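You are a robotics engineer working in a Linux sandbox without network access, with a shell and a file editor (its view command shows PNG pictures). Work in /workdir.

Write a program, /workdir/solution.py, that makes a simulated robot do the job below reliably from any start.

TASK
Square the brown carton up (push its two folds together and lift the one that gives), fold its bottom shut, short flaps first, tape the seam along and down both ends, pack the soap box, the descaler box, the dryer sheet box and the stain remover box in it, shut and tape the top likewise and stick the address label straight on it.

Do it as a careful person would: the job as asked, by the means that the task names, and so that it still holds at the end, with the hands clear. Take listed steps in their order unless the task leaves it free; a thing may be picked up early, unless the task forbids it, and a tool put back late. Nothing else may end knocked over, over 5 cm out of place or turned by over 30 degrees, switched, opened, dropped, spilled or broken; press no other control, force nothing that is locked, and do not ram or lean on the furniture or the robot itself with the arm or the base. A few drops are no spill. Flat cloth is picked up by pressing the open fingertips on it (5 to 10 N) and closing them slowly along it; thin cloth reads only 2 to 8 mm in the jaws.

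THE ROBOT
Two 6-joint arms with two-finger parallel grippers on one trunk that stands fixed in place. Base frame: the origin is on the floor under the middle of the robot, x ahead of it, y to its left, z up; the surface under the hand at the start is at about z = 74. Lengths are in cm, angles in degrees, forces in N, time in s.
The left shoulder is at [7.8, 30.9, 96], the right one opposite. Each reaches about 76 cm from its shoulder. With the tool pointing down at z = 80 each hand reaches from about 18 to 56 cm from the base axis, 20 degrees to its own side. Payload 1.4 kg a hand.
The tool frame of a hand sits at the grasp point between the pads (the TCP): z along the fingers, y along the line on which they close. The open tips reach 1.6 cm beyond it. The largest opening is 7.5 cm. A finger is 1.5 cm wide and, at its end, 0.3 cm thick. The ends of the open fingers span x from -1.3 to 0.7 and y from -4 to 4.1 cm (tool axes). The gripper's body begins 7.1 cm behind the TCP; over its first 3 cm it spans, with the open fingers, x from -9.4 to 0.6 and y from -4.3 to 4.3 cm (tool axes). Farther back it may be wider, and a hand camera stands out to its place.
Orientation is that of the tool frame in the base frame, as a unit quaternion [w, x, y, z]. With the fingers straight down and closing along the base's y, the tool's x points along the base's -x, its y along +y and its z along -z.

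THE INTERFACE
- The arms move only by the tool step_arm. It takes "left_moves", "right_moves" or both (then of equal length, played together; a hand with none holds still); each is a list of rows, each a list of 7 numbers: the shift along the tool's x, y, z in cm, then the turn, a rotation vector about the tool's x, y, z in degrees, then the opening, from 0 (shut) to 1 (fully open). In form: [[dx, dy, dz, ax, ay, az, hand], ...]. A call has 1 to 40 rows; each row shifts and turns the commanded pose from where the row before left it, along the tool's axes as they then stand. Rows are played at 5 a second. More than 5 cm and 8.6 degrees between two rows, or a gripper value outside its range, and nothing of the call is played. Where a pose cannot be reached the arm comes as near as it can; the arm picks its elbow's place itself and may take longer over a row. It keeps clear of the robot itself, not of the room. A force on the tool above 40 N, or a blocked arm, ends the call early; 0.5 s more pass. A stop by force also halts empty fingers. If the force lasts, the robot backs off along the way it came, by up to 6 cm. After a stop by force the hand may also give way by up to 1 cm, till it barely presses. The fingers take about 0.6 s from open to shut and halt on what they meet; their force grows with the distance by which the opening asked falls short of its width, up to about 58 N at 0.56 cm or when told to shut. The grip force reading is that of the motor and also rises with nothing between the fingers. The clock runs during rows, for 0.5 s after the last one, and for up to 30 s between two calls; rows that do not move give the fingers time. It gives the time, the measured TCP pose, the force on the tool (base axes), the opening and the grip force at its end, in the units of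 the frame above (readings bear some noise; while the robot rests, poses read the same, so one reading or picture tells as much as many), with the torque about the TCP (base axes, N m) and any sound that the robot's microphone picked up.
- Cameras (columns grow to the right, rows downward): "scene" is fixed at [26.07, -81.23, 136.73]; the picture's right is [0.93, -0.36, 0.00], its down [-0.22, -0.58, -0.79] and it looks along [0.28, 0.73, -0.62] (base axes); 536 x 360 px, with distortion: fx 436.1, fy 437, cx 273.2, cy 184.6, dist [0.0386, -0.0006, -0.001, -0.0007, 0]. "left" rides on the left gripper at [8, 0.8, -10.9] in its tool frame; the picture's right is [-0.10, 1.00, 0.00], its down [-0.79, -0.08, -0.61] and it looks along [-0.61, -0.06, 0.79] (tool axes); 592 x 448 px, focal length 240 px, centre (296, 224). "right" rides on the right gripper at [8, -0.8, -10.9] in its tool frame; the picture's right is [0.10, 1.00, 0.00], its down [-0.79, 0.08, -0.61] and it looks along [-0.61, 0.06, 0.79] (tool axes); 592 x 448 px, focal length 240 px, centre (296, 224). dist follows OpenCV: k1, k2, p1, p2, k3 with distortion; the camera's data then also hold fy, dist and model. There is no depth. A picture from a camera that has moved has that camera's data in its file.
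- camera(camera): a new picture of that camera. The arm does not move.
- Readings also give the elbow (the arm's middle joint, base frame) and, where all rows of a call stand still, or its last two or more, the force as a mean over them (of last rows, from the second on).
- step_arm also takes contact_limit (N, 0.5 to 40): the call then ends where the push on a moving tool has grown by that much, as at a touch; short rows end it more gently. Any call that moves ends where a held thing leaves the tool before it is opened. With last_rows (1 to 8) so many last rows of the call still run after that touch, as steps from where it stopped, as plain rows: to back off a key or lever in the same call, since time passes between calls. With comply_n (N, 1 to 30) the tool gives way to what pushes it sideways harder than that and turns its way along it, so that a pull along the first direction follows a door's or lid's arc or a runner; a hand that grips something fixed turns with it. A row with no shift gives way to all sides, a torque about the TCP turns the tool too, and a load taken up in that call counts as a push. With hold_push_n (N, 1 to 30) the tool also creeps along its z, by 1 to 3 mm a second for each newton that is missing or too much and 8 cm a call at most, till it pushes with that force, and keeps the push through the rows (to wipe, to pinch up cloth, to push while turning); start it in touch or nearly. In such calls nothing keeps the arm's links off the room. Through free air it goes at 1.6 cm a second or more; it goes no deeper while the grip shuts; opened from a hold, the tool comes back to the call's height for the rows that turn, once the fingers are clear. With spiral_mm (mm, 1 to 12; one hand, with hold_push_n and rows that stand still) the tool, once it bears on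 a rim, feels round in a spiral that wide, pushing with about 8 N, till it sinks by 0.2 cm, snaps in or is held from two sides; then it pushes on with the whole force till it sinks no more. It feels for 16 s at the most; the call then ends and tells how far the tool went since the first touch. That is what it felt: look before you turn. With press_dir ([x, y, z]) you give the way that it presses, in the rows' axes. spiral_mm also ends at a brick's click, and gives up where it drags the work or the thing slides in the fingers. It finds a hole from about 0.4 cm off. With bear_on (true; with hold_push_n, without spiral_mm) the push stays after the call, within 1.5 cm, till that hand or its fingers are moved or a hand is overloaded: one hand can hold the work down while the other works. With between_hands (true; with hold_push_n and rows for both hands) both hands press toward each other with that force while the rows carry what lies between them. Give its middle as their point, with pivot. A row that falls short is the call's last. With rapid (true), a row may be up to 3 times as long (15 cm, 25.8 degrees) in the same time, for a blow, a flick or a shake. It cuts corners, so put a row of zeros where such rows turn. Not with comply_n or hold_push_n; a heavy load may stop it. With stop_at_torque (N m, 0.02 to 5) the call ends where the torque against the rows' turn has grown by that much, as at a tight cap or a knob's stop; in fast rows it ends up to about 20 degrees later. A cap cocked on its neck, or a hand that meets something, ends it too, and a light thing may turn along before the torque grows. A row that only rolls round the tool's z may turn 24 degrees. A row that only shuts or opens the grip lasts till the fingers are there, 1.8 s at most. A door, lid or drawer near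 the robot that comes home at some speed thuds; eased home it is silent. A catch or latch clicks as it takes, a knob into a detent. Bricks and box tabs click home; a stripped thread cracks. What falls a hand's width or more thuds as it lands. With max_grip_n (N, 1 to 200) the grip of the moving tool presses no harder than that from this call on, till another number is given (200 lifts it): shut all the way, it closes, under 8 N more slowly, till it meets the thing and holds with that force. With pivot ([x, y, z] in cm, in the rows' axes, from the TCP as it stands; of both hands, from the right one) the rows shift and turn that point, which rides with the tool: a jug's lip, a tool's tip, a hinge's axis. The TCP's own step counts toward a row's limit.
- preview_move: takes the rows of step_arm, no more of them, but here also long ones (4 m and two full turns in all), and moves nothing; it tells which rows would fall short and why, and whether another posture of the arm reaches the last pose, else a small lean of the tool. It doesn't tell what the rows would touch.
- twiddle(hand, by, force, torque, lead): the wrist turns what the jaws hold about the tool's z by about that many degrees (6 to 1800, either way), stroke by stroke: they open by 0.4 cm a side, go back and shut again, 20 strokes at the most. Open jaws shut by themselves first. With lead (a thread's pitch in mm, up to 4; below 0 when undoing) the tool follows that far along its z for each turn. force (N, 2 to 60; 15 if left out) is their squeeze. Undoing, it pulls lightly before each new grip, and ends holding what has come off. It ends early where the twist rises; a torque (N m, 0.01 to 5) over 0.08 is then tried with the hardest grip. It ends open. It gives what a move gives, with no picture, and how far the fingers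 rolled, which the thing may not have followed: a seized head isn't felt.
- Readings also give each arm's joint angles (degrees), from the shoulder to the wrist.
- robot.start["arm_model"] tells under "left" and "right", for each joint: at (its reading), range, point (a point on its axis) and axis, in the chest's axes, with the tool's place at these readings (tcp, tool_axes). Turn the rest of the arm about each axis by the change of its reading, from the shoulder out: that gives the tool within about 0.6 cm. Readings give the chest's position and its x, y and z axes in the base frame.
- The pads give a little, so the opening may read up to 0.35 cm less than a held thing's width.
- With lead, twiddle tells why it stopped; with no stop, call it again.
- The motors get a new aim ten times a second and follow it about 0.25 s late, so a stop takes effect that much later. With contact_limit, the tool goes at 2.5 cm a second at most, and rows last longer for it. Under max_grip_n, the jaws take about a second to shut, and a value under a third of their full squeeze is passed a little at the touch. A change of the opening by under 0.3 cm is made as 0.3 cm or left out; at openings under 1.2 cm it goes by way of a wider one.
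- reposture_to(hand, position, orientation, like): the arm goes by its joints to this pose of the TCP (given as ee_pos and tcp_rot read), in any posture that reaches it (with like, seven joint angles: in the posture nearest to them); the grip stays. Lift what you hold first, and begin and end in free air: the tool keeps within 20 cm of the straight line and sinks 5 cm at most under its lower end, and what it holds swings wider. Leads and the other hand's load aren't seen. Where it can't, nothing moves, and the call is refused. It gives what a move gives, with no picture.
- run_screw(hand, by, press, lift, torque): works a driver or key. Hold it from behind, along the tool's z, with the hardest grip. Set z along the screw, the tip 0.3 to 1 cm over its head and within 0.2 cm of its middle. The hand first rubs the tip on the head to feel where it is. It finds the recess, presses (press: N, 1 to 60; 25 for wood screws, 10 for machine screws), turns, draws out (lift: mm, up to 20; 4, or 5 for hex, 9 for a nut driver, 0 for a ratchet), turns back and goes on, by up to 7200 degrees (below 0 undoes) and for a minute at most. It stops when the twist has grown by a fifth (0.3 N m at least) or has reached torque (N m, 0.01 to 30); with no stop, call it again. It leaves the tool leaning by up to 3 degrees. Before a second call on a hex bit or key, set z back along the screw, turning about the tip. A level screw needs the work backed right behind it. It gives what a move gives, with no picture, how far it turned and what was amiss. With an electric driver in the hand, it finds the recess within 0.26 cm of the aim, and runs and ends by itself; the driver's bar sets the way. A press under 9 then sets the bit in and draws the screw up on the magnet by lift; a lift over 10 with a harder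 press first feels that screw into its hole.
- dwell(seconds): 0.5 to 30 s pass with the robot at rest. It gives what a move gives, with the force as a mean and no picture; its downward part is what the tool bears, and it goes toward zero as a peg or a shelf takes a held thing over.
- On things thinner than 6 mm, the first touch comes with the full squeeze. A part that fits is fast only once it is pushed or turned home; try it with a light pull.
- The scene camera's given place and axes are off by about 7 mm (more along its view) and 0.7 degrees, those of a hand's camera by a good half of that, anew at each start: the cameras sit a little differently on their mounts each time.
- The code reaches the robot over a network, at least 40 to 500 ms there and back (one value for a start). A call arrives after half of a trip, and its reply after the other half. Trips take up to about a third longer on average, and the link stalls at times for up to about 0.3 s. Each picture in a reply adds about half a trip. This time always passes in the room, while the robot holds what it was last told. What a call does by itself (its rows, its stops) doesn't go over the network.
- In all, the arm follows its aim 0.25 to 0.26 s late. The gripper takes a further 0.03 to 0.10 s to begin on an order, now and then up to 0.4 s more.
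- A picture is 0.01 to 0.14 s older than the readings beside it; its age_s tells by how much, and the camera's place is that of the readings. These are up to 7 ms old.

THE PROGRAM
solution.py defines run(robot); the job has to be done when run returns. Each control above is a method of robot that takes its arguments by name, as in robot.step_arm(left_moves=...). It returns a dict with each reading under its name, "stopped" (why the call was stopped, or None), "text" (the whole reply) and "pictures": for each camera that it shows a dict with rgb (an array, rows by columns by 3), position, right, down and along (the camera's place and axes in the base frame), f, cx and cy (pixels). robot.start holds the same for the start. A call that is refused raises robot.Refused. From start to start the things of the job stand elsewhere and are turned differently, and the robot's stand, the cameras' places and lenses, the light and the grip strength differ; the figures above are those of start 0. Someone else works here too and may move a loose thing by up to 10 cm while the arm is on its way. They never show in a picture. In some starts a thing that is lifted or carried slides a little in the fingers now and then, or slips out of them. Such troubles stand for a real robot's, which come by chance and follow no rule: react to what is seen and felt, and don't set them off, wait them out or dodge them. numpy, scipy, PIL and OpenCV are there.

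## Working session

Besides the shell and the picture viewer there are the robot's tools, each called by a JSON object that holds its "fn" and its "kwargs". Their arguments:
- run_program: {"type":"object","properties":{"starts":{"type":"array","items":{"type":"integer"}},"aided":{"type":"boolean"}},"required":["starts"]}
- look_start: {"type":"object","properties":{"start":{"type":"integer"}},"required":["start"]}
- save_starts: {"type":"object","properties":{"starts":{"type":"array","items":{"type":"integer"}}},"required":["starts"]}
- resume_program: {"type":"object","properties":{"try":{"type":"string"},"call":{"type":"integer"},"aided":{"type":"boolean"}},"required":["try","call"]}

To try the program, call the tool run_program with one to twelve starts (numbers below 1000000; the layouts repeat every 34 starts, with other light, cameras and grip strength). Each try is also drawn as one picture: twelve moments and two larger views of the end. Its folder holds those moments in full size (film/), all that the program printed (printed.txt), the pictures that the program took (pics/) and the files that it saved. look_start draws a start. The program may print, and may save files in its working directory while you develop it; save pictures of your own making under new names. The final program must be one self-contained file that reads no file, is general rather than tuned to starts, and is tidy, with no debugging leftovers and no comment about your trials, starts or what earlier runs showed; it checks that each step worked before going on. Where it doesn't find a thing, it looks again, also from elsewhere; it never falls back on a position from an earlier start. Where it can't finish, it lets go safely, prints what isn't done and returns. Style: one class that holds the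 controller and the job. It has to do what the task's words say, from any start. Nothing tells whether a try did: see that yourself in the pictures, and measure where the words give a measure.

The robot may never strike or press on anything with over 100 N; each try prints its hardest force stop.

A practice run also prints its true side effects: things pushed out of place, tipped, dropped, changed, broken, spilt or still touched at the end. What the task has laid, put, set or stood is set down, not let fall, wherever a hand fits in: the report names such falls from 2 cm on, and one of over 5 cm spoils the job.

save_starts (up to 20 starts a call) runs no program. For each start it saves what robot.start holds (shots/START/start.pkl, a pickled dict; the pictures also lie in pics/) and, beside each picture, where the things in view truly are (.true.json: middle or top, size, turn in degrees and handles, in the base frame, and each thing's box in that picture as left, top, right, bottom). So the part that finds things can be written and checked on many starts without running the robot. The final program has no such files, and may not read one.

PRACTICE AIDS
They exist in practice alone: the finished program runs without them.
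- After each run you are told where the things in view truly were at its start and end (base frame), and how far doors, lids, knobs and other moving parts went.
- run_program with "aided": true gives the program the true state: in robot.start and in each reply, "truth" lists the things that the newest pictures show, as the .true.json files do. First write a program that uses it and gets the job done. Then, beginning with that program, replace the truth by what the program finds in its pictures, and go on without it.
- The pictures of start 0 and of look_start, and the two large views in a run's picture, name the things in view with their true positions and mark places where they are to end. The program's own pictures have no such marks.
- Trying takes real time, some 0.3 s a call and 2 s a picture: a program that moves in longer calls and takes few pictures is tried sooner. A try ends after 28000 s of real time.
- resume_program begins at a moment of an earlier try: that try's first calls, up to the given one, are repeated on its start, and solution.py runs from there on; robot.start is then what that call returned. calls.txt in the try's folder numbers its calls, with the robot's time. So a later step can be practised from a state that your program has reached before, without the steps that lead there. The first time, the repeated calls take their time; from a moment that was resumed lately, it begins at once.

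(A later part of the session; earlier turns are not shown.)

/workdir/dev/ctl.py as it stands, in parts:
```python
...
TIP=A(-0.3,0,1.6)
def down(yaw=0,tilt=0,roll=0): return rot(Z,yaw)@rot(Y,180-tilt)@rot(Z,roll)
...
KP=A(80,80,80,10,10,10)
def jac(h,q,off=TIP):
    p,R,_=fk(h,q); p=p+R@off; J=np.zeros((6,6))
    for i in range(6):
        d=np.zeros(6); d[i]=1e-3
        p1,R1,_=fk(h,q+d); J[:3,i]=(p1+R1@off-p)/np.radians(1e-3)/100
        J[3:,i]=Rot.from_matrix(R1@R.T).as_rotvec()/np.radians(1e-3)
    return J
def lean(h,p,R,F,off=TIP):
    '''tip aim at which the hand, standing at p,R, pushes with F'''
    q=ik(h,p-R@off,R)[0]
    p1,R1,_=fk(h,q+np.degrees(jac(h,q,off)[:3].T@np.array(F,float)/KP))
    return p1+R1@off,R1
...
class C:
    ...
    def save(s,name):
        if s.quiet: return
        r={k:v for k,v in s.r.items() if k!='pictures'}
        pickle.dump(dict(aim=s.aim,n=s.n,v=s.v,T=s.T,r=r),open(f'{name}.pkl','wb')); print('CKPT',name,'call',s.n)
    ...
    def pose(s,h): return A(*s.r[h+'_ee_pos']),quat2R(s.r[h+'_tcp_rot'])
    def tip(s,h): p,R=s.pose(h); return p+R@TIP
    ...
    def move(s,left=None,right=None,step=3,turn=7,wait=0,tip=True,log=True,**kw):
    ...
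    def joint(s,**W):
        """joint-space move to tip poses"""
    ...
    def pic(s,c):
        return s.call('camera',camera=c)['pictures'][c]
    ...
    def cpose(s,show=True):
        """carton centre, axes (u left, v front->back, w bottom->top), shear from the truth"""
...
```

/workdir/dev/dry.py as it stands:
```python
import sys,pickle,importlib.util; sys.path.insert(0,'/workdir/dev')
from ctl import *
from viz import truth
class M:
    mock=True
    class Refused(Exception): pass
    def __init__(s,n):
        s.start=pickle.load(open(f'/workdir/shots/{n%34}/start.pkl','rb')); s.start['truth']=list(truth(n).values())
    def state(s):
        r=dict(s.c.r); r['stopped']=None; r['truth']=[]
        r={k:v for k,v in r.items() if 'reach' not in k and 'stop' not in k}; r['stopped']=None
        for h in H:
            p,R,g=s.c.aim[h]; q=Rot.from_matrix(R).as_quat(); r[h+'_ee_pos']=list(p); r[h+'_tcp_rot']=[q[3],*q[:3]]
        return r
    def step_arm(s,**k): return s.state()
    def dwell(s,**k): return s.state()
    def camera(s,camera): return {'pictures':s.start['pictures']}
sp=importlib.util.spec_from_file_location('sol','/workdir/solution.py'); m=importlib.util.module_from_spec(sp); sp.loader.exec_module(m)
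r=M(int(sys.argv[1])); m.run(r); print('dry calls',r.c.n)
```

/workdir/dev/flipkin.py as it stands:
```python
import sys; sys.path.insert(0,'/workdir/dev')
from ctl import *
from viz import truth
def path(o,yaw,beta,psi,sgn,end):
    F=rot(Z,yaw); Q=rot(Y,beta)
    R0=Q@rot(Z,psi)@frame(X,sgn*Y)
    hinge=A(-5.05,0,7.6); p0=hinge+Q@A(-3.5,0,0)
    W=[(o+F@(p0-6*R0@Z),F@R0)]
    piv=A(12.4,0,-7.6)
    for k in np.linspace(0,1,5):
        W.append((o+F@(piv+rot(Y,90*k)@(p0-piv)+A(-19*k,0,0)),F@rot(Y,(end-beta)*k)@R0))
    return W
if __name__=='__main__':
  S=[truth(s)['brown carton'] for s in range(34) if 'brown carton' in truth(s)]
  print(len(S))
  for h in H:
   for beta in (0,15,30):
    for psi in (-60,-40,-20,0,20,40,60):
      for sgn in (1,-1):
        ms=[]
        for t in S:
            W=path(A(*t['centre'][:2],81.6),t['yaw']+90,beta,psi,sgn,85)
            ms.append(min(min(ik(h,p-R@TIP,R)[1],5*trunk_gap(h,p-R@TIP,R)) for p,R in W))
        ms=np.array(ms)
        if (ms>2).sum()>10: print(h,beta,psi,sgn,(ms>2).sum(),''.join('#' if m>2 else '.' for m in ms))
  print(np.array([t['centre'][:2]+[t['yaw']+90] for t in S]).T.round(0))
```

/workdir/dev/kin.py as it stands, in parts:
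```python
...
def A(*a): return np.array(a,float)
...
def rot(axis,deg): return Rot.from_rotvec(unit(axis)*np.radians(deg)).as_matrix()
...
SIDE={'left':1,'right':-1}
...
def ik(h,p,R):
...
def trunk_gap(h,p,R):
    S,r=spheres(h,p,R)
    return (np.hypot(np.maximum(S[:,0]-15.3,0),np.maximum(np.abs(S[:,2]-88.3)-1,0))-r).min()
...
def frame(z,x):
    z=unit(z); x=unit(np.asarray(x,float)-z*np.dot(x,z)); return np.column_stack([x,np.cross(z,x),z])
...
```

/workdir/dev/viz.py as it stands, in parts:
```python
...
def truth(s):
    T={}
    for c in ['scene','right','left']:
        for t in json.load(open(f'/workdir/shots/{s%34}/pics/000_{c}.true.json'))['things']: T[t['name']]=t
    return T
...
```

```bash
cd /workdir; python - <<'E'
import sys; sys.path.insert(0,'/workdir/dev')
from flipkin import *
def path(o,yaw,beta,psi,sgn,end,shift):
    F=rot(Z,yaw)
    R0=rot(Y,beta)@rot(Z,psi)@frame(X,sgn*Y)
    p0=A(-9,0,7.6); piv=A(12.4,0,-7.6)
    W=[(o+F@(p0-6*R0@Z),F@R0),(o+F@p0,F@R0)]
    for th in (beta,65,90):
        k=(th-beta)/(90-beta)
        W.append((o+F@(piv+rot(Y,th)@(p0-piv)+A(-shift*th/90,0,0)),F@rot(Y,(end-beta)*k)@R0))
    return W
S=[truth(s)['brown carton'] for s in range(34) if 'brown carton' in truth(s)]
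for h in H:
   for beta in (35,45):
    for psi in (-45,-30,-15,0,15,30,45):
      for sgn in (1,-1):
        ms=[];m0=[]
        for t in S:
            W=path(A(*t['centre'][:2],81.6),t['yaw']+90,beta,psi,sgn,80,22)
            m=[min(ik(h,p-R@TIP,R)[1],5*trunk_gap(h,p-R@TIP,R)) for p,R in W]; ms.append(min(m)); m0.append(min(m[:3]))
        ms=np.array(ms)
        if (ms>2).sum()>10: print(h,beta,psi,sgn,(ms>2).sum(),''.join('#' if m>2 else ('+' if k>2 else '.') for m,k in zip(ms,m0)))
E
```

```text
left 35 -45 1 14 ++#++##+++###+##+++###.##++#
left 45 -45 1 14 ++#++##+++###+##+++###.##++#
right 35 -15 -1 12 +#+.#####++##.+++#+#+.#+#+++
right 35 0 1 11 +...#.#.#+.##.#.+.#...####..
right 35 0 -1 15 +#++#####++##+#++#+#+#.##++#
right 35 15 1 15 #...#.#.#+###.##+.#.#.##+##.
right 35 15 -1 20 +########++#.###+##.#..#####
right 35 30 1 18 #.#.#.#.#####.#####.#.+#+##.
right 35 30 -1 17 +.#####.#+##.###+.#.#..#.###
right 35 45 1 17 #.#.#.+.#+#+#.########.#+##.
right 35 45 -1 13 #.##.....+#..####.#.#..#.##.
right 45 -15 -1 13 +#++#####++##.+++#+#+##+#+++
right 45 0 1 13 +...#.#.#+.##.#.+##..#####..
right 45 0 -1 15 +#++#####++##+#++#+#+#.##++#
right 45 15 1 18 ##..#.###+.##.##+###.###+##.
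right 45 15 -1 23 +########++#####+#####.#####
right 45 30 1 22 ##..#########.########+#+##.
right 45 30 -1 22 +########+##.###+#####.#.###
right 45 45 1 19 ###.#.+##+#+#.########.#+##.
right 45 45 -1 18 ####.#.#.+#..######.#..#.###
```

```bash
cd /workdir; cat > solution.py <<'E'
import sys; sys.path.insert(0,'/workdir/dev')
from ctl import *
def run(robot):
    c=C(robot,'/workdir/runs/012_start3/e135.pkl')
    o,Rc,sh=c.cpose()
    F=rot(Z,np.degrees(np.arctan2(-Rc[0,0],Rc[1,0])))
    beta,psi,sgn=45,20,-1
    R0=F@rot(Y,beta)@rot(Z,psi)@frame(X,sgn*Y); d=F@rot(Y,beta)@X; n=F@rot(Y,beta)@Z
    piv=A(12.4,0,-7.6); E=lambda th:o+F@(piv+rot(Y,th)@(A(-12.45,-1,7.4)-piv))
    p0=E(0)+3.7*d+3.75*n-1.2*Z
    c.move(left=(A(36,28,96),down(0,10),1),right=(c.tip('right')+A(0,-2,8),None,1))
    c.joint(right=(p0-8*R0@Z+A(0,0,2),R0,1))
    c.move(right=[(p0-6*R0@Z,R0),(p0,R0)],step=1.5,wait=1); c.cpose()
    for ths in ((5,10,15,20),(25,30,35,40,45)):
        c.move(right=[(E(th)+3.7*d+3.75*(1-th/50)*n,R0,1-th/50) for th in ths],step=2,wait=1); c.cpose()
    c.move(right=(None,None,0),wait=3,max_grip_n=30); c.cpose()
    c.save('a')
    c.move(right=[(E(th)+F@A(-(th-45)*0.4,0,0)+3.7*F@rot(Y,th)@X,F@rot(Y,(th-45)*0.8)@F.T@R0) for th in (55,65,75,85,90)],step=2,wait=1); c.cpose()
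    c.pic('scene')
    G=rot(Z,-70); R1=G@rot(Y,40)@F.T@R0; p1=A(44,-6,74+24.8-3.7)+G@A(7.5,0,0)
    c.move(right=[(c.tip('right')+A(0,0,2.5),None),(p1+A(0,0,2.5),R1)],step=2,turn=5,wait=1); c.cpose()
    c.move(right=(p1,R1),step=1,wait=1); c.cpose()
    c.move(right=(p1,R1,0.5),wait=3,max_grip_n=200); c.cpose()
    c.move(right=(p1+A(0,0,5.5),R1),wait=1); c.cpose()
    c.pic('scene'); c.save('b')
E
python dev/dry.py 3
```

```text
  !! 61 right margin -4.1 [ 32.5  57.9  20.9  82.5 -11.6 -55.6]
  !! 63 right margin -17.0 [ 32.5  59.   13.8  88.6 -11.6 -55.6]
dry calls 67
```

```bash
cd /workdir; sed -i 's/-(th-45)\*0.4/-(th-45)*0.6/' solution.py; python dev/dry.py 3
```

```text
dry calls 67
```

{"fn": "resume_program", "kwargs": {"try": "012_start3", "call": 54, "aided": true}}

```text
start 3: the program ran to its end; ended at 142 s after 13 calls; force stops 0; side effects: none; picture: runs/021_start3/film.png
truly, at the start (base frame, cm): brown carton middle [42.4, -1.5, 74.2], turned -90.0 degrees; soap box middle [29.6, 16.2, 75.6], turned 169.0 degrees; brown carton inside top [37.9, -1.5, 81.8], turned -90.0 degrees; descaler box middle [44.7, 35.2, 76.1], turned 68.0 degrees; dryer sheet box middle [46.5, 22.9, 75.8], turned 116.0 degrees; stain remover box middle [57.9, 13.4, 75.8], turned -13.0 degrees; address label middle [56.9, 25.5, 81.5], turned -90.0 degrees; brown carton back bottom flap middle [33.5, -16.5, 75.1], turned to 0.0 degrees (shut 90.0, open 0.0); brown carton front bottom flap middle [33.5, -1.5, 74.2], turned to 0.0 degrees (shut 90.0, open 0.0); brown carton left bottom flap middle [33.9, 1.5, 74.8], turned to 0.0 degrees (shut 90.0, open 0.0); brown carton right bottom flap middle [33.9, -19.5, 74.4], turned to -0.0 degrees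 (shut 90.0, open 0.0); brown carton back wall middle [42.4, -16.5, 75.1], turned to 178.0 degrees (shut 90.0, open 0.0); brown carton left wall middle [42.4, 1.5, 74.8], turned to 2.0 degrees (shut 90.0, open 0.0); brown carton right wall middle [42.4, -19.5, 74.4], turned to 2.0 degrees (shut 90.0, open 0.0); brown carton back top flap middle [51.3, -16.5, 75.1], turned to 0.0 degrees (shut 90.0, open 0.0); brown carton front top flap middle [51.3, -1.5, 74.2], turned to 0.0 degrees (shut 90.0, open 0.0)
truly, at the end (base frame, cm): brown carton middle [45.4, 2.2, 86.6], turned -161.0 degrees; soap box middle [29.4, 17.0, 75.6], turned 176.0 degrees; brown carton inside top [48.0, -5.1, 91.1], turned -161.0 degrees; descaler box middle [44.7, 35.2, 76.1], turned 68.0 degrees; dryer sheet box middle [46.5, 22.9, 75.8], turned 116.0 degrees; stain remover box middle [58.2, 14.2, 75.8], turned -23.0 degrees; address label middle [56.9, 25.5, 81.5], turned -90.0 degrees; brown carton back bottom flap middle [46.7, -13.1, 95.5], turned to 0.9 degrees (shut 90.0, open 0.0); brown carton right bottom flap middle [36.0, -8.9, 95.1], turned to -0.0 degrees (shut 90.0, open 0.0); brown carton back wall middle [46.7, -13.1, 86.6], turned to 104.9 degrees (shut 90.0, open 0.0); brown carton front bottom flap middle [45.5, 2.1, 95.5], turned to 0.3 degrees (shut 90.0, open 0.0); brown carton left bottom flap middle [56.1, -2.1, 95.1], turned to 1.3 degrees (shut 90.0, open 0.0); brown carton right wall middle [36.0, -9.0, 86.6], turned to 75.1 degrees (shut 90.0, open 0.0); brown carton left wall middle [56.2, -2.1, 86.6], turned to 75.1 degrees (shut 90.0, open 0.0); brown carton back top flap middle [46.7, -13.1, 77.8], turned to 0.0 degrees (shut 90.0, open 0.0); brown carton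 right top flap middle [36.0, -8.9, 78.2], turned to 0.0 degrees (shut 90.0, open 0.0)
truly, parts that move: brown carton back bottom flap turns from 90 (shut) to 0 (open) degrees: 0 at the start, -5 to 4.9 on the way, 0.9 at the end; brown carton front bottom flap turns from 90 (shut) to 0 (open) degrees: 0 at the start, 0 to 0.3 on the way, 0.3 at the end; brown carton left bottom flap turns from 90 (shut) to 0 (open) degrees: 0 at the start, 0 to 1.3 on the way, 1.3 at the end; brown carton right bottom flap turns from 90 (shut) to 0 (open) degrees: -0 at the start, -0 to -0 on the way, -0 at the end; brown carton back wall turns from 90 (shut) to 0 (open) degrees: 178 at the start, 98.1 to 178 on the way, 104.9 at the end; brown carton left wall turns from 90 (shut) to 0 (open) degrees: 2 at the start, 2 to 81.9 on the way, 75.1 at the end; brown carton right wall turns from 90 (shut) to 0 (open) degrees: 2 at the start, 2 to 81.9 on the way, 75.1 at the end; brown carton back top flap turns from 90 (shut) to 0 (open) degrees: 0 at the start, 0 to 0 on the way, 0 at the end
   carton c[41.4  0.2 81.8] yaw -2 u_z 0 w_el -0 shear -8 n10 bB:0 bt:0 lB:1 lt:1 rB:-0 rt:-0
#55 L tip[36.3 28.2 95.9] e[ 0.3  0.2 -0.1] 0d F[0. 0. 0.] g7.50 R tip[ 42.  -18.9  95.2] e[-0.2 -0.  -0.2] 1d F[ 1.  0. -0.] g7.50
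#56 R tip[28.8 -3.2 95.3] e[-0.  -0.  -0.1] 1d F[2. 2. 2.] g7.50
#57 R tip[34.3 -0.6 88. ] e[ 0.1  0.  -0. ] 0d F[-0.  1.  1.] g7.50
   carton c[41.4  0.2 81.8] yaw -2 u_z -0 w_el 0 shear -8 n11 bB:0 bt:0 fB:0 lB:1 lt:1 rB:-0 rt:-0
#58 R tip[39.6 -0.8 95.6] e[-0.2 -0.1 -0.2] 0d F[-1. -0. -0.] g4.49
   carton c[44.6  0.2 85.3] yaw -2 u_z 0 w_el -19 shear -8 n11 bB:-0 bt:0 fB:0 lB:1 lt:1 rB:-0 rt:-0
#59 R tip[ 49.5  -0.9 100.2] e[-0.2  0.1  0.1] 0d F[-1. -1. -1.] g0.85
   carton c[50.  -0.  88.3] yaw -3 u_z 0 w_el -44 shear -8 n11 bB:-1 bt:0 fB:0 lB:1 lt:1 rB:-0 rt:-0
#60 R tip[ 49.5  -0.9 100.1] e[-0.2  0.1  0.1] 0d F[-0. -0.  0.] g0.29
   carton c[50.1 -0.  88.3] yaw -3 u_z 0 w_el -45 shear -8 n11 bB:-1 bt:0 fB:0 lB:1 lt:1 rB:-0 rt:-0
CKPT a call 60
#61 R tip[45.4 -0.8 99.3] e[ 3.4 -0.1  3.9] 12d F[ 1. -1.  7.] g0.29
   carton c[42.7  0.7 88.1] yaw -3 u_z 0 w_el -63 shear -14 n11 bB:-5 bt:0 fB:0 lB:1 lt:0 rB:-0 rt:0
  !! 63 right margin -0.2 [ 36.4  47.   25.5  88.2 -10.3 -51.9]
#63 R tip[ 46.4 -12.8  97.1] e[-0.1  0.2 -0.5] 1d F[ 0.  0. -2.] g0.29
   carton c[45.9 -6.1 87.6] yaw -71 u_z -1 w_el -84 shear -15 n10 bB:-1 bt:0 fB:0 lB:1 rB:-0 rt:0
#64 R tip[ 46.7 -12.8  95.3] e[0.1 0.2 0.2] 0d F[ 1. -1.  1.] g0.29
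   carton c[46.1 -5.5 86.6] yaw -71 u_z -0 w_el -90 shear -14 n10 bB:5 bt:0 fB:0 lB:1 rB:-0 rt:0
#65 R tip[ 46.7 -12.8  95.3] e[0.1 0.2 0.2] 0d F[1. 0. 1.] g3.79
   carton c[46.1 -5.5 86.6] yaw -71 u_z -0 w_el -90 shear -14 n10 bB:1 bt:0 fB:0 lB:1 rB:-0 rt:0
#66 R tip[ 46.4 -12.9 100.7] e[-0.2  0.1  0.1] 0d F[-4. -2. -3.] g3.79
   carton c[46.1 -5.5 86.6] yaw -71 u_z -0 w_el -90 shear -14 n10 bB:1 bt:0 fB:0 lB:1 rB:-0 rt:0
CKPT b call 67
```

```bash
cd /workdir
cat > solution.py <<'E'
import sys; sys.path.insert(0,'/workdir/dev')
from ctl import *
def run(robot):
    c=C(robot,'/workdir/runs/021_start3/b.pkl')
    o,Rc,sh=c.cpose()
    yaw=np.degrees(np.arctan2(Rc[1,0],Rc[0,0])); F=rot(Z,yaw); o=A(o[0],o[1],0)
    P=lambda x,y,z:o+F@A(x,y,z)
    R=F@down(0,20)
    def hands(s,z,g):
        s=np.radians(s); return dict(left=(P(-7.6*np.sin(s),7.6*np.cos(s),z),R,g),right=(P(7.6*np.sin(s),-7.6*np.cos(s),z),R,g))
    c.joint(**hands(sh,101,0.6))
    c.move(**hands(sh,95.5,0.6),wait=1); c.move(**hands(sh,95.5,0),wait=3); c.cpose()
    for ss in ((0,10,20),(30,40,46),(40,30,20,10,0)):
        W=[hands(s,96.2,0) for s in ss]
        c.move(left=[w['left'] for w in W],right=[w['right'] for w in W],step=1.5,wait=1); c.cpose()
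    c.move(**hands(0,95.5,0)); c.move(**hands(0,95.5,0.6),wait=3); c.cpose()
    c.move(**hands(0,101,0.6)); c.pic('scene'); o,Rc,sh=c.cpose(); c.save('a')
    # short flaps
    yaw=np.degrees(np.arctan2(Rc[1,0],Rc[0,0])); F=rot(Z,yaw); o=A(o[0],o[1],0)
    RL=down(-45,30); RR=down(10,30)
    def fold(a,r=6.0,off=0.8):
        a=np.radians(a); x=10.65-r*np.sin(a)+off*np.cos(a); z=91.3+r*np.cos(a)+off*np.sin(a)
        return dict(left=(P(x,0,z),RL,0),right=(P(-x,0,z),RR,0))
    c.move(left=(P(14,4,102),RL,0),right=(P(-14,-3,102),RR,0))
    c.move(**fold(-20)); c.cpose()
    for ss in ((0,15,30),(45,60),(75,90),(60,30,0),(30,60,90,105,120),(135,),(100,60,30)):
        W=[fold(s) for s in ss]
        c.move(left=[w['left'] for w in W],right=[w['right'] for w in W],step=1.5,wait=1); c.cpose()
    c.pic('scene'); c.save('b')
E
python dev/dry.py 3
```

```text
  !! 68 left margin -12.1 [-37.7  54.7  13.8 100.1 -16.5 -54.7]
  !! 69 left margin 0.1 [-37.7  48.   32.8  87.9 -16.5 -54.7]
  !! 72 right margin -3.3 [24.6 56.2 21.7 82.2  2.   5.6]
  !! 76 left margin -17.2 [-39.4  54.   13.8 101.3 -16.9 -56.5]
  !! 78 left margin -36.7 [-25.8  57.7  13.8  80.    9.4  16.8]
  !! 79 left margin -35.4 [-27.   59.6  13.8  77.8   8.9  15.7]
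  !! 80 left margin -31.9 [-29.9  63.   13.8  74.1   7.5  13.1]
  !! 81 left margin -17.0 [-33.9  62.   13.8  74.7   5.5   9.7]
  !! 82 arms 0.4
  !! 83 left margin -29.7 [-30.7  62.4  13.8  74.6   7.1  12.4]
  !! 84 left margin -26.3 [-31.5  62.2  13.8  74.7   6.7  11.7]
  !! 84 arms 0.4
  !! 86 left margin -19.8 [-33.3  61.9  13.8  74.9   5.8  10.2]
  !! 86 arms 0.3
dry calls 87
```

```bash
cd /workdir; cat > solution.py <<'E'
import sys; sys.path.insert(0,'/workdir/dev')
from ctl import *
def run(robot):
    c=C(robot,'/workdir/runs/021_start3/b.pkl')
    o,Rc,sh=c.cpose()
    yaw=np.degrees(np.arctan2(Rc[1,0],Rc[0,0])); F=rot(Z,yaw); o=A(o[0],o[1],0)
    P=lambda x,y,z:o+F@A(x,y,z)
    def hands(s,z,g):
        R=F@down(0,32)
        s=np.radians(s); return dict(left=(P(-7.6*np.sin(s)-2,7.6*np.cos(s),z),R,g),right=(P(7.6*np.sin(s)-2,-7.6*np.cos(s),z),R,g))
    c.joint(**hands(sh,101,0.6))
    c.move(**hands(sh,95.5,0.6),wait=1); c.move(**hands(sh,95.5,0),wait=3); c.cpose()
    c.move(**hands(sh,96.5,0))
    o=A(41,-4,0); F=rot(Z,25)
    for ss in ((sh,0,10,20),(30,40,46),(40,30,20,10,0)):
        W=[hands(s,96.5,0) for s in ss]
        c.move(left=[w['left'] for w in W],right=[w['right'] for w in W],step=1.5,wait=1); c.cpose()
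    c.move(**hands(0,95.5,0)); c.move(**hands(0,95.5,0.6),wait=3); c.cpose()
    c.move(**hands(0,101,0.6)); c.pic('scene'); o1,Rc,sh=c.cpose(); c.save('a')
    # short flaps
    if not c.quiet: yaw=np.degrees(np.arctan2(Rc[1,0],Rc[0,0])); F=rot(Z,yaw); o=A(o1[0],o1[1],0)
    RL=down(-60,40); RR=down(25,30)
    def fold(a,r=5.5,off=0.8):
        a=np.radians(a); x=10.65-r*np.sin(a)+off*np.cos(a); z=91.3+r*np.cos(a)+off*np.sin(a)
        return dict(left=(P(x,0,z),RL,0),right=(P(-x,0,z),RR,0))
    c.move(left=(P(13,4,101),RL,0),right=(P(-14,-3,102),RR,0))
    c.move(**fold(-15)); c.cpose()
    for ss in ((0,15,30),(45,60),(75,90),(60,30,0),(30,60,90,105,120),(135,),(100,60,30)):
        W=[fold(s) for s in ss]
        c.move(left=[w['left'] for w in W],right=[w['right'] for w in W],step=1.5,wait=1); c.cpose()
    c.pic('scene'); c.save('b')
E
python dev/dry.py 3
```

```text
dry calls 88
```

{"fn": "resume_program", "kwargs": {"try": "021_start3", "call": 67, "aided": true}}

```text
start 3: the program ran to its end; ended at 173 s after 21 calls; force stops 0; side effects: parcel left bottom is still touched; parcel right bottom is still touched; picture: runs/022_start3/film.png
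truly, at the start (base frame, cm): brown carton middle [42.4, -1.5, 74.2], turned -90.0 degrees; soap box middle [29.6, 16.2, 75.6], turned 169.0 degrees; brown carton inside top [37.9, -1.5, 81.8], turned -90.0 degrees; descaler box middle [44.7, 35.2, 76.1], turned 68.0 degrees; dryer sheet box middle [46.5, 22.9, 75.8], turned 116.0 degrees; stain remover box middle [57.9, 13.4, 75.8], turned -13.0 degrees; address label middle [56.9, 25.5, 81.5], turned -90.0 degrees; brown carton back bottom flap middle [33.5, -16.5, 75.1], turned to 0.0 degrees (shut 90.0, open 0.0); brown carton front bottom flap middle [33.5, -1.5, 74.2], turned to 0.0 degrees (shut 90.0, open 0.0); brown carton left bottom flap middle [33.9, 1.5, 74.8], turned to 0.0 degrees (shut 90.0, open 0.0); brown carton right bottom flap middle [33.9, -19.5, 74.4], turned to -0.0 degrees (shut 90.0, open 0.0); brown carton back wall middle [42.4, -16.5, 75.1], turned to 178.0 degrees (shut 90.0, open 0.0); brown carton left wall middle [42.4, 1.5, 74.8], turned to 2.0 degrees (shut 90.0, open 0.0); brown carton right wall middle [42.4, -19.5, 74.4], turned to 2.0 degrees (shut 90.0, open 0.0); brown carton back top flap middle [51.3, -16.5, 75.1], turned to 0.0 degrees (shut 90.0, open 0.0); brown carton front top flap middle [51.3, -1.5, 74.2], turned to 0.0 degrees (shut 90.0, open 0.0)
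truly, at the end (base frame, cm): brown carton middle [40.1, 2.7, 86.6], turned -141.0 degrees; soap box middle [29.4, 17.0, 75.6], turned 176.0 degrees; brown carton inside top [45.0, -3.2, 91.1], turned -141.0 degrees; descaler box middle [44.7, 35.2, 76.1], turned 68.0 degrees; dryer sheet box middle [46.5, 22.9, 75.8], turned 116.0 degrees; stain remover box middle [58.2, 14.2, 75.8], turned -23.0 degrees; address label middle [56.9, 25.5, 81.5], turned -90.0 degrees; brown carton left bottom flap middle [50.5, 1.9, 94.7], turned to 27.9 degrees (shut 90.0, open 0.0); brown carton right bottom flap middle [36.0, -10.5, 95.1], turned to 7.3 degrees (shut 90.0, open 0.0); brown carton front bottom flap middle [40.0, 2.8, 95.5], turned to -3.0 degrees (shut 90.0, open 0.0); brown carton right wall middle [35.6, -10.8, 86.6], turned to 79.2 degrees (shut 90.0, open 0.0); brown carton left wall middle [52.1, 2.7, 86.6], turned to 79.2 degrees (shut 90.0, open 0.0); brown carton back bottom flap middle [47.6, -10.8, 95.5], turned to -1.5 degrees (shut 90.0, open 0.0); brown carton back wall middle [47.5, -10.8, 86.6], turned to 100.8 degrees (shut 90.0, open 0.0); brown carton right top flap middle [35.5, -10.8, 78.2], turned to 0.0 degrees (shut 90.0, open 0.0); brown carton left top flap middle [52.1, 2.7, 78.2], turned to 0.2 degrees (shut 90.0, open 0.0)
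truly, parts that move: brown carton back bottom flap turns from 90 (shut) to 0 (open) degrees: 0 at the start, -5 to 4.9 on the way, -1.5 at the end; brown carton front bottom flap turns from 90 (shut) to 0 (open) degrees: 0 at the start, -8.4 to 2.5 on the way, -3 at the end; brown carton left bottom flap turns from 90 (shut) to 0 (open) degrees: 0 at the start, 0 to 46.1 on the way, 27.9 at the end; brown carton right bottom flap turns from 90 (shut) to 0 (open) degrees: -0 at the start, -0 to 18 on the way, 7.3 at the end; brown carton back wall turns from 90 (shut) to 0 (open) degrees: 178 at the start, 58.6 to 178 on the way, 100.8 at the end; brown carton left wall turns from 90 (shut) to 0 (open) degrees: 2 at the start, 2 to 121.4 on the way, 79.2 at the end; brown carton right wall turns from 90 (shut) to 0 (open) degrees: 2 at the start, 2 to 121.4 on the way, 79.2 at the end; brown carton back top flap turns from 90 (shut) to 0 (open) degrees: 0 at the start, 0 to 0 on the way, 0 at the end
  {'the right forearm leant on something, up to 9 N': ''}
#76 L tip[36.4  1.9 95.8] e[ 0.4 -0.1  0.3] 1d F[ 1. -1. -0.] g4.54 R tip[ 42.3 -11.6  95.6] e[-0.1  0.2  0.1] 1d F[1. 0. 0.] g4.49
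   carton c[41.9 -3.1 86.6] yaw -59 u_z 0 w_el -90 shear 3 n10 bB:-0 bt:0 fB:1 ft:1 lB:1 rB:-0
#77 L tip[ 36.3   2.1 101.6] e[0.2 0.  0.6] 2d F[-2.  2. -2.] g4.54 R tip[ 42.1 -11.9 100.7] e[-0.3 -0.2 -0.3] 1d F[-2. -1. -2.] g4.49
   carton c[42.  -3.1 86.6] yaw -59 u_z -0 w_el -90 shear 3 n10 bB:-0 bt:0 fB:1 lB:1 rB:-0 rt:0
CKPT a call 78
#79 L tip[ 51.4   6.7 101.8] e[ 0.4 -0.3  0.8] 2d F[-3.  1. -1.] g0.00 R tip[ 31.4 -12.8 102.3] e[-0.1  0.   0.3] 0d F[ 1.  0. -0.] g0.00
#80 L tip[53.4  3.4 97.4] e[ 0.4 -0.1  0.9] 2d F[0. 0. 0.] g0.00 R tip[ 30.9 -10.   96.7] e[-0.1 -0.3  0.3] 0d F[0. 1. 1.] g0.00
   carton c[42.  -3.1 86.6] yaw -59 u_z -0 w_el -90 shear 3 n10 bB:-0 fB:1 lB:1 lt:0 rB:-0 rt:0
#81 L tip[51.1  2.1 97.3] e[1.7 0.8 0.8] 3d F[3. 2. 1.] g0.00 R tip[33.7 -8.1 96.5] e[-0.9 -0.5  0. ] 1d F[-4. -2.  1.] g0.00
   carton c[42.4 -2.9 86.6] yaw -56 u_z -0 w_el -90 shear 2 n10 bB:-0 fB:1 lB:10 lt:0 rB:10 rt:0
#82 L tip[50.4  1.3 97. ] e[2.9 1.1 2.2] 7d F[4. 2. 3.] g0.00 R tip[34.4 -8.  94.6] e[-2.1 -1.6 -0. ] 5d F[-5. -3.  1.] g0.00
   carton c[42.9 -2.8 86.6] yaw -57 u_z 0 w_el -90 shear 2 n10 bB:-0 fB:1 lB:23 lt:0 rB:17 rt:0
#83 L tip[50.8  0.5 95.9] e[4.2 0.9 3.6] 11d F[4. 3. 4.] g0.00 R tip[35.2 -7.4 92.3] e[-2.3 -1.6  0.3] 5d F[-6. -3.  4.] g0.00
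   carton c[44.7 -2.6 86.6] yaw -60 u_z -0 w_el -90 shear -4 n10 bB:-0 fB:-1 lB:46 lt:0 rB:18 rt:0
#84 L tip[52.   2.7 97.7] e[ 0.2 -0.1  0.8] 2d F[-1.  0. -1.] g0.00 R tip[31.8 -9.1 97.2] e[-0.3 -0.1  0.4] 0d F[ 1.  0. -0.] g0.00
   carton c[43.6 -2.9 86.6] yaw -58 u_z 0 w_el -90 shear -6 n10 bB:-0 fB:-1 lB:21 lt:0 rB:5 rt:0
#85 L tip[51.8 -0.4 95.7] e[ 4.9 -0.1  6.2] 14d F[2. 3. 7.] g0.00 R tip[35.  -6.9 91.2] e[-2.2 -1.   2. ] 3d F[-8. -4. 13.] g0.00
   carton c[45.4 -4.3 86.6] yaw -59 u_z 0 w_el -90 shear -11 n10 bB:-2 fB:-8 lB:42 lt:0 rB:18 rt:0
#86 L tip[52.3 -0.7 95.1] e[ 4.8 -0.7  6.9] 15d F[1. 2. 9.] g0.00 R tip[35.1 -6.9 91.1] e[-1.6 -0.6  3.1] 1d F[-10.  -5.  19.] g0.00
   carton c[45.4 -4.4 86.6] yaw -59 u_z 0 w_el -90 shear -11 n10 bB:-2 fB:-8 lB:44 lt:0 rB:16 rt:0
#87 L tip[49.9  1.2 97.7] e[ 0.6 -0.1  1.2] 3d F[ 1. -0.  0.] g0.00 R tip[34.1 -7.7 96.6] e[-0.5 -0.2  0.1] 1d F[ 1. -0.  1.] g0.00
   carton c[43.8 -4.1 86.6] yaw -51 u_z 0 w_el -90 shear -10 n10 bB:-2 fB:-3 lB:28 lt:0 rB:7 rt:0
CKPT b call 88
```

```bash
cd /workdir; head -c 2500 runs/022_start3/printed.txt
```

```text
   carton c[46.1 -5.5 86.6] yaw -71 u_z -0 w_el -90 shear -14 n10 bB:1 bt:0 fB:0 lB:1 rB:-0 rt:0
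#68 L tip[ 43.8   1.5 101.3] e[0.3 0.  0.3] 1d F[-1.  2. -2.] g4.49 R tip[ 44.9 -13.8 101. ] e[ 0.1 -0.  -0. ] 1d F[2. 0. 1.] g4.49
#69 L tip[43.8  1.2 95.3] e[ 0.2 -0.2 -0.2] 1d F[ 1. -2.  1.] g4.49 R tip[ 45.  -13.7  95.6] e[0.2 0.1 0.1] 0d F[1. 1. 0.] g4.49
#70 L tip[43.8  1.2 95.4] e[ 0.3 -0.2 -0.1] 0d F[ 1. -0.  0.] g0.27 R tip[ 44.8 -13.6  95.4] e[ 0.   0.1 -0.1] 0d F[-0.  1.  1.] g0.27
   carton c[46.1 -5.4 86.7] yaw -72 u_z -0 w_el -90 shear -14 n10 bB:0 bt:-0 fB:2 ft:1 lB:1 rB:-0
#71 L tip[43.7  1.2 96.3] e[ 0.2 -0.2 -0.2] 0d F[-3.  4. -1.] g0.27 R tip[ 44.8 -13.5  96.2] e[-0.   0.2 -0.3] 1d F[-2. -1. -2.] g0.27
#72 L tip[33.9  0.7 96.2] e[ 0.1  0.2 -0.3] 1d F[-0.  2. -0.] g0.27 R tip[ 44.3 -10.2  96.4] e[-0.2  0.1 -0.1] 0d F[-2. -1. -1.] g0.27
   carton c[41.  -3.8 87.6] yaw -66 u_z 0 w_el -90 shear 17 n10 bB:0 bt:-0 fB:2 ft:1 lB:1 rB:-0
   {'left hand out of reach, approached as far as the arm can': 'row 2 (row 2: the arm would meet the other arm; short by 1.0 cm and 0.0 degrees)', 'right hand out of reach, approached as far as the arm can': 'row 2 (row 2: the arm would meet the other 
  STOP None
#73 L tip[32.9 -0.5 96.3] e[0. 0. 0.] 0d F[ 2. -2.  0.] g0.27 R tip[45.7 -8.6 96.3] e[0. 0. 0.] 0d F[-5. -3. -2.] g0.27
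   carton c[41.2 -3.6 87.5] yaw -65 u_z 0 w_el -91 shear 30 n10 bB:0 bt:-0 fB:2 ft:1 lB:1 rB:-0
   {'left hand out of reach, approached as far as the arm can': 'row 1 (row 1: the arm would meet the other arm; short by 1.4 cm and 1.0 degrees)', 'right hand out of reach, approached as far as the arm can': 'row 1 (row 1: the arm would meet the other 
  STOP None
#74 L tip[32.9 -0.5 96.2] e[0. 0. 0.] 0d F[ 1.  1. -1.] g0.27 R tip[45.7 -8.6 96.3] e[0. 0. 0.] 0d F[-0. -1. -1.] g0.27
   carton c[41.2 -3.6 87.5] yaw -65 u_z 0 w_el -91 shear 30 n10 bB:0 bt:-0 fB:2 ft:1 lB:1 rB:-0
   {'left hand out of reach, approached as far as the arm can': 'row 1 (row 1: the arm would meet the other arm; short by 1.1 cm and 0.0 degrees)', 'right hand out of reach, approached as far as the arm can': 'row 1 (row 1: the arm would meet the other 
  STOP None
#75 L tip[33.1  0.  95.8] e[0. 0. 0.] 0d F[ 1. -0.  0.] g0.27 R tip[45.3 -9.  95.9] e[0. 0. 0.] 0d F[ 2.  2. -0.] g0.27
   {'the right forearm leant on something, up to 9 N': ''}
#76 L tip[36.4  1.9 95.8] e[ 0.4 -0.1  0.3] 1d F[ 1. -1. -0.] g4.54 R tip[ 42.3 -11.6  95.6] e[-0.1  0.2  0.1] 1d F[1. 0. 0.] g4.49
  
```

```bash
cd /workdir
cat > solution.py <<'E'
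import sys; sys.path.insert(0,'/workdir/dev')
from ctl import *
def run(robot):
    c=C(robot,'/workdir/runs/021_start3/a.pkl')
    o,Rc,sh=c.cpose()
    p,R0=c.tip('right'),c.aim['right'][1]; F=rot(Z,-2.5)
    R1=rot(Y,43)@F.T@R0; p1=A(38+7.5,-1,74+24.8-3.7)
    c.move(right=[(p+A(-3,0,1.5),F@rot(Y,8)@F.T@R0),(p1+A(-2,0,3.5),rot(Y,30)@F.T@R0),(p1+A(0,0,1.5),R1)],step=1.5,turn=4,wait=1); c.cpose()
    c.move(right=(p1,R1),step=1); c.move(right=(p1,R1,0.5),wait=3,max_grip_n=200)
    c.move(right=(p1+A(0,0,5.5),rot(Y,-15)@R1),wait=1); o1,Rc,sh=c.cpose(); c.save('a')
    o=A(38,0,0); F=rot(Z,90)
    if not c.quiet: F=rot(Z,np.degrees(np.arctan2(Rc[1,0],Rc[0,0]))); o=A(o1[0],o1[1],0)
    P=lambda x,y,z:o+F@A(x,y,z)
    RR={'left':F@down(180,25),'right':F@down(0,25)}
    M={h:30 for h in H}
    def fold(a,r=5.8,off=0.7,k=1):
        W={}; a=np.radians(a)
        for h,s in SIDE.items():
            p=P(s*(10.65-r*np.sin(a)+off*np.cos(a)),0,91.3+r*np.cos(a)+off*np.sin(a)); n=F@A(-s*np.cos(a),0,-np.sin(a))
            W[h]=(*lean(h,p,RR[h],n*k*M[h]/r),0,p,n)
        return W
    c.move(right=(P(-8,-6,102),None))
    c.joint(left=(P(14,0,102),RR['left'],0),right=(P(-14,0,102),RR['right'],0))
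    c.move(**{h:w[:3] for h,w in fold(-15,k=0).items()}); c.cpose()
    for ss in ((0,10,20),(30,40),(50,60),(70,80,90),(100,110),(120,)):
        W=[fold(s,k=min(s/20,1)) for s in ss]
        c.move(**{h:[w[h][:3] for w in W] for h in H},step=1.5,wait=1); c.cpose()
        for h in H: M[h]+=np.dot(W[-1][h][3]-c.tip(h),W[-1][h][4])*8
        if not c.quiet: print('   M',M)
    c.move(left=(P(7,0,96),RR['left']),right=(P(-7,0,96),RR['right'])); c.cpose()
    c.move(left=(P(14,0,102),RR['left']),right=(P(-14,0,102),RR['right']))
    c.pic('scene'); c.cpose(); c.save('b')
E
python dev/dry.py 3
```

```text
dry calls 76
```

{"fn": "resume_program", "kwargs": {"try": "021_start3", "call": 60, "aided": true}}

```text
start 3: the program ran to its end; ended at 155 s after 16 calls; force stops 0; side effects: none; picture: runs/023_start3/film.png
truly, at the start (base frame, cm): brown carton middle [42.4, -1.5, 74.2], turned -90.0 degrees; soap box middle [29.6, 16.2, 75.6], turned 169.0 degrees; brown carton inside top [37.9, -1.5, 81.8], turned -90.0 degrees; descaler box middle [44.7, 35.2, 76.1], turned 68.0 degrees; dryer sheet box middle [46.5, 22.9, 75.8], turned 116.0 degrees; stain remover box middle [57.9, 13.4, 75.8], turned -13.0 degrees; address label middle [56.9, 25.5, 81.5], turned -90.0 degrees; brown carton back bottom flap middle [33.5, -16.5, 75.1], turned to 0.0 degrees (shut 90.0, open 0.0); brown carton front bottom flap middle [33.5, -1.5, 74.2], turned to 0.0 degrees (shut 90.0, open 0.0); brown carton left bottom flap middle [33.9, 1.5, 74.8], turned to 0.0 degrees (shut 90.0, open 0.0); brown carton right bottom flap middle [33.9, -19.5, 74.4], turned to -0.0 degrees (shut 90.0, open 0.0); brown carton back wall middle [42.4, -16.5, 75.1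], turned to 178.0 degrees (shut 90.0, open 0.0); brown carton left wall middle [42.4, 1.5, 74.8], turned to 2.0 degrees (shut 90.0, open 0.0); brown carton right wall middle [42.4, -19.5, 74.4], turned to 2.0 degrees (shut 90.0, open 0.0); brown carton back top flap middle [51.3, -16.5, 75.1], turned to 0.0 degrees (shut 90.0, open 0.0); brown carton front top flap middle [51.3, -1.5, 74.2], turned to 0.0 degrees (shut 90.0, open 0.0)
truly, at the end (base frame, cm): brown carton middle [32.0, -5.6, 86.6], turned -64.0 degrees; soap box middle [29.4, 17.0, 75.6], turned 176.0 degrees; brown carton inside top [38.9, -2.2, 91.1], turned -64.0 degrees; descaler box middle [44.7, 35.2, 76.1], turned 68.0 degrees; dryer sheet box middle [46.5, 22.9, 75.8], turned 116.0 degrees; stain remover box middle [58.2, 14.2, 75.8], turned -23.0 degrees; address label middle [56.9, 25.5, 81.5], turned -90.0 degrees; brown carton right bottom flap middle [44.3, -15.0, 95.1], turned to 2.0 degrees (shut 90.0, open 0.0); brown carton front bottom flap middle [31.9, -5.6, 95.5], turned to -1.5 degrees (shut 90.0, open 0.0); brown carton left bottom flap middle [35.0, 3.8, 95.1], turned to 5.3 degrees (shut 90.0, open 0.0); brown carton back bottom flap middle [47.4, -5.4, 95.5], turned to -1.0 degrees (shut 90.0, open 0.0); brown carton right wall middle [44.3, -15.1, 86.6], turned to 63.5 degrees (shut 90.0, open 0.0); brown carton left wall middle [35.0, 4.1, 86.6], turned to 63.5 degrees (shut 90.0, open 0.0); brown carton back wall middle [47.3, -5.4, 86.6], turned to 116.5 degrees (shut 90.0, open 0.0); brown carton right top flap middle [44.3, -15.1, 78.2], turned to -0.0 degrees (shut 90.0, open 0.0); brown carton left top flap middle [35.0, 4.0, 78.2], turned to 1.0 degrees (shut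 90.0, open 0.0)
truly, parts that move: brown carton back bottom flap turns from 90 (shut) to 0 (open) degrees: 0 at the start, -6.2 to 2.8 on the way, -1 at the end; brown carton front bottom flap turns from 90 (shut) to 0 (open) degrees: 0 at the start, -11.5 to 0.3 on the way, -1.5 at the end; brown carton left bottom flap turns from 90 (shut) to 0 (open) degrees: 0 at the start, 0 to 17.9 on the way, 5.3 at the end; brown carton right bottom flap turns from 90 (shut) to 0 (open) degrees: -0 at the start, -0 to 14.7 on the way, 2 at the end; brown carton back wall turns from 90 (shut) to 0 (open) degrees: 178 at the start, 98.1 to 178 on the way, 116.5 at the end; brown carton left wall turns from 90 (shut) to 0 (open) degrees: 2 at the start, 2 to 81.9 on the way, 63.5 at the end; brown carton right wall turns from 90 (shut) to 0 (open) degrees: 2 at the start, 2 to 81.9 on the way, 63.5 at the end; brown carton back top flap turns from 90 (shut) to 0 (open) degrees: 0 at the start, 0 to 0.5 on the way, 0.4 at the end
  1.] g0.00
   carton c[38.4  0.5 86.6] yaw -1 u_z -0 w_el -90 shear -10 n11 bB:1 bt:0 fB:0 lB:1 lt:1 rB:-0 rt:-0
#68 L tip[38.4  9.1 97.2] e[-0.1  1.6  0.1] 3d F[0. 2. 2.] g0.00 R tip[38.1 -7.8 97.1] e[-0.3 -1.3 -0.1] 3d F[-3. -3. -1.] g0.00
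   carton c[41.8  0.1 86.6] yaw 17 u_z 0 w_el -90 shear -26 n11 bB:-3 fB:-4 ft:1 lB:13 lt:1 rB:12 rt:-0
   M {'left': np.float64(25.21772299143801), 'right': np.float64(22.69937153823868)}
#69 L tip[38.6  8.3 96.8] e[0.3 1.7 1. ] 3d F[0. 4. 5.] g0.00 R tip[38.4 -7.2 96.9] e[ 0.2 -1.5  1.1] 3d F[-2. -7.  4.] g0.00
   carton c[41.9 -0.3 86.6] yaw 19 u_z 0 w_el -90 shear -31 n11 bB:-6 fB:-7 ft:-0 lB:16 lt:1 rB:15 rt:-0
   M {'left': np.float64(30.589482372472883), 'right': np.float64(28.04189278768997)}
#70 L tip[38.5  6.7 95.2] e[0.5 0.9 1.4] 2d F[1. 3. 4.] g0.00 R tip[38.4 -5.3 95.8] e[ 0.5 -0.5  1.9] 3d F[-0. -2.  7.] g0.00
   carton c[41.7 -1.7 86.6] yaw 22 u_z 0 w_el -90 shear -43 n11 bB:-4 fB:-12 ft:-1 lB:18 lt:1 rB:9 rt:-0
   M {'left': np.float64(33.968955218806926), 'right': np.float64(33.740708266724056)}
#71 L tip[37.9  6.1 91.5] e[ 0.4 -0.2  1.3] 2d F[ 1. -0.  5.] g0.00 R tip[37.8 -5.  92.2] e[0.4 0.3 2. ] 2d F[ 2. -1.  9.] g0.00
   carton c[40.3 -5.7 86.6] yaw 25 u_z 0 w_el -90 shear -30 n11 bB:-1 bt:0 fB:-2 ft:0 lB:8 lt:1 rB:2
   M {'left': np.float64(30.326695249752518), 'right': np.float64(35.44186368674494)}
#72 L tip[38.4  6.4 90.4] e[ 0.9 -0.8  2.1] 5d F[-0.  1.  7.] g0.00 R tip[37.8 -5.4 92.1] e[0.7 1.2 4.2] 5d F[ 1.  1. 22.] g0.00
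   carton c[40.2 -5.7 86.6] yaw 25 u_z 0 w_el -90 shear -30 n11 bB:-1 bt:0 fB:-5 ft:0 lB:13 lt:1 rB:2
   M {'left': np.float64(31.02216584234475), 'right': np.float64(48.98281904731411)}
#73 L tip[38.3  6.7 89.7] e[ 0.9 -1.3  2.3] 6d F[-0.  1.  8.] g0.00 R tip[37.5 -5.7 91.9] e[1.  2.8 5.5] 9d F[-1.  3. 24.] g0.00
   carton c[40.1 -5.9 86.6] yaw 25 u_z 0 w_el -90 shear -31 n11 bB:-1 bt:0 fB:-6 ft:2 lB:15 lt:1 rB:2
   M {'left': np.float64(31.70114108065979), 'right': np.float64(65.53525659559742)}
#74 L tip[38.4  7.6 95.6] e[-0.1  0.1 -0.4] 0d F[ 2. -1. -1.] g0.00 R tip[38.1 -6.3 95.8] e[-0.2  0.3 -0.2] 0d F[ 1.  1. -0.] g0.00
   carton c[39.6 -5.5 86.6] yaw 26 u_z 0 w_el -90 shear -25 n11 bB:-1 fB:-2 ft:2 lB:5 lt:1 rB:2 rt:-0
#75 L tip[ 38.5  14.6 101.7] e[-0.   0.1 -0.3] 1d F[ 0.  0. -1.] g0.00 R tip[ 38.1 -13.3 101.9] e[-0.   0.2 -0.1] 1d F[ 0.  0. -1.] g0.00
   carton c[39.7 -5.5 86.6] yaw 26 u_z -0 w_el -90 shear -25 n10 bB:-1 fB:-2 lB:5 lt:1 rB:2 rt:-0
CKPT b call 76
```

```bash
cd /workdir
grep CKPT runs/023_start3/printed.txt
cat >> dev/ctl.py <<'E'
    def spring(s,h):
        """force of the tip on the world, from joint lag"""
        q=ik(h,*s.pose(h))[0]; d=np.radians(ik(h,*s.aim[h][:2])[0]-q)*KP; J=jac(h,q)[:3]
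        W=1/A(1.0,1.5,1.5,0.2,0.1,0.1)
        return np.linalg.lstsq(J.T*W[:,None],d*W,rcond=None)[0]
E
cat > solution.py <<'E'
import sys; sys.path.insert(0,'/workdir/dev')
from ctl import *
def run(robot):
    c=C(robot)
    RL=down(-20,10); RR=down(20,10)
    def show(h):
        c.pic('scene'); print('   spring',c.spring(h),c.T['brown carton']['centre'],c.T['brown carton']['yaw'])
    # right on bare table
    c.joint(right=((34,-31,80),RR,0),left=((40,4,80),RL,0))
    c.move(right=((34,-31,74.3),RR),step=1.5)
    c.move(right=lean('right',A(34,-31,74.1),RR,(0,0,-10)),wait=1); show('right')
    for d in (1.5,3,5): c.move(right=lean('right',A(34+d,-31,74.1),RR,(0,0,-10)),step=0.5,wait=1); show('right')
    c.move(right=((38,-31,80),RR))
    # right on carton, left holds
    c.move(right=((40,-20,80),RR)); c.move(right=((40,-20,75.4),RR),left=((42,0,75.4),RL),step=1.5)
    c.move(right=lean('right',A(40,-20,75.1),RR,(0,0,-10)),wait=1); show('right')
    for d in (1.5,3): c.move(right=lean('right',A(40+d,-20,75.1),RR,(0,0,-10)),step=0.5,wait=1,left=((42,0,77),RL)); show('right')
    c.move(left=lean('left',A(42,0,75.1),RL,(0,0,-25)),wait=1)
    for d in (1.5,3,5): c.move(right=lean('right',A(43,-20+d,75.1),RR,(0,0,-10)),step=0.5,wait=1); show('right')
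    c.move(right=((42,-20,82),RR),left=((42,0,82),RL))
E
python dev/dry.py 3 | grep '!!'
```

```text
CKPT a call 64
CKPT b call 76
```

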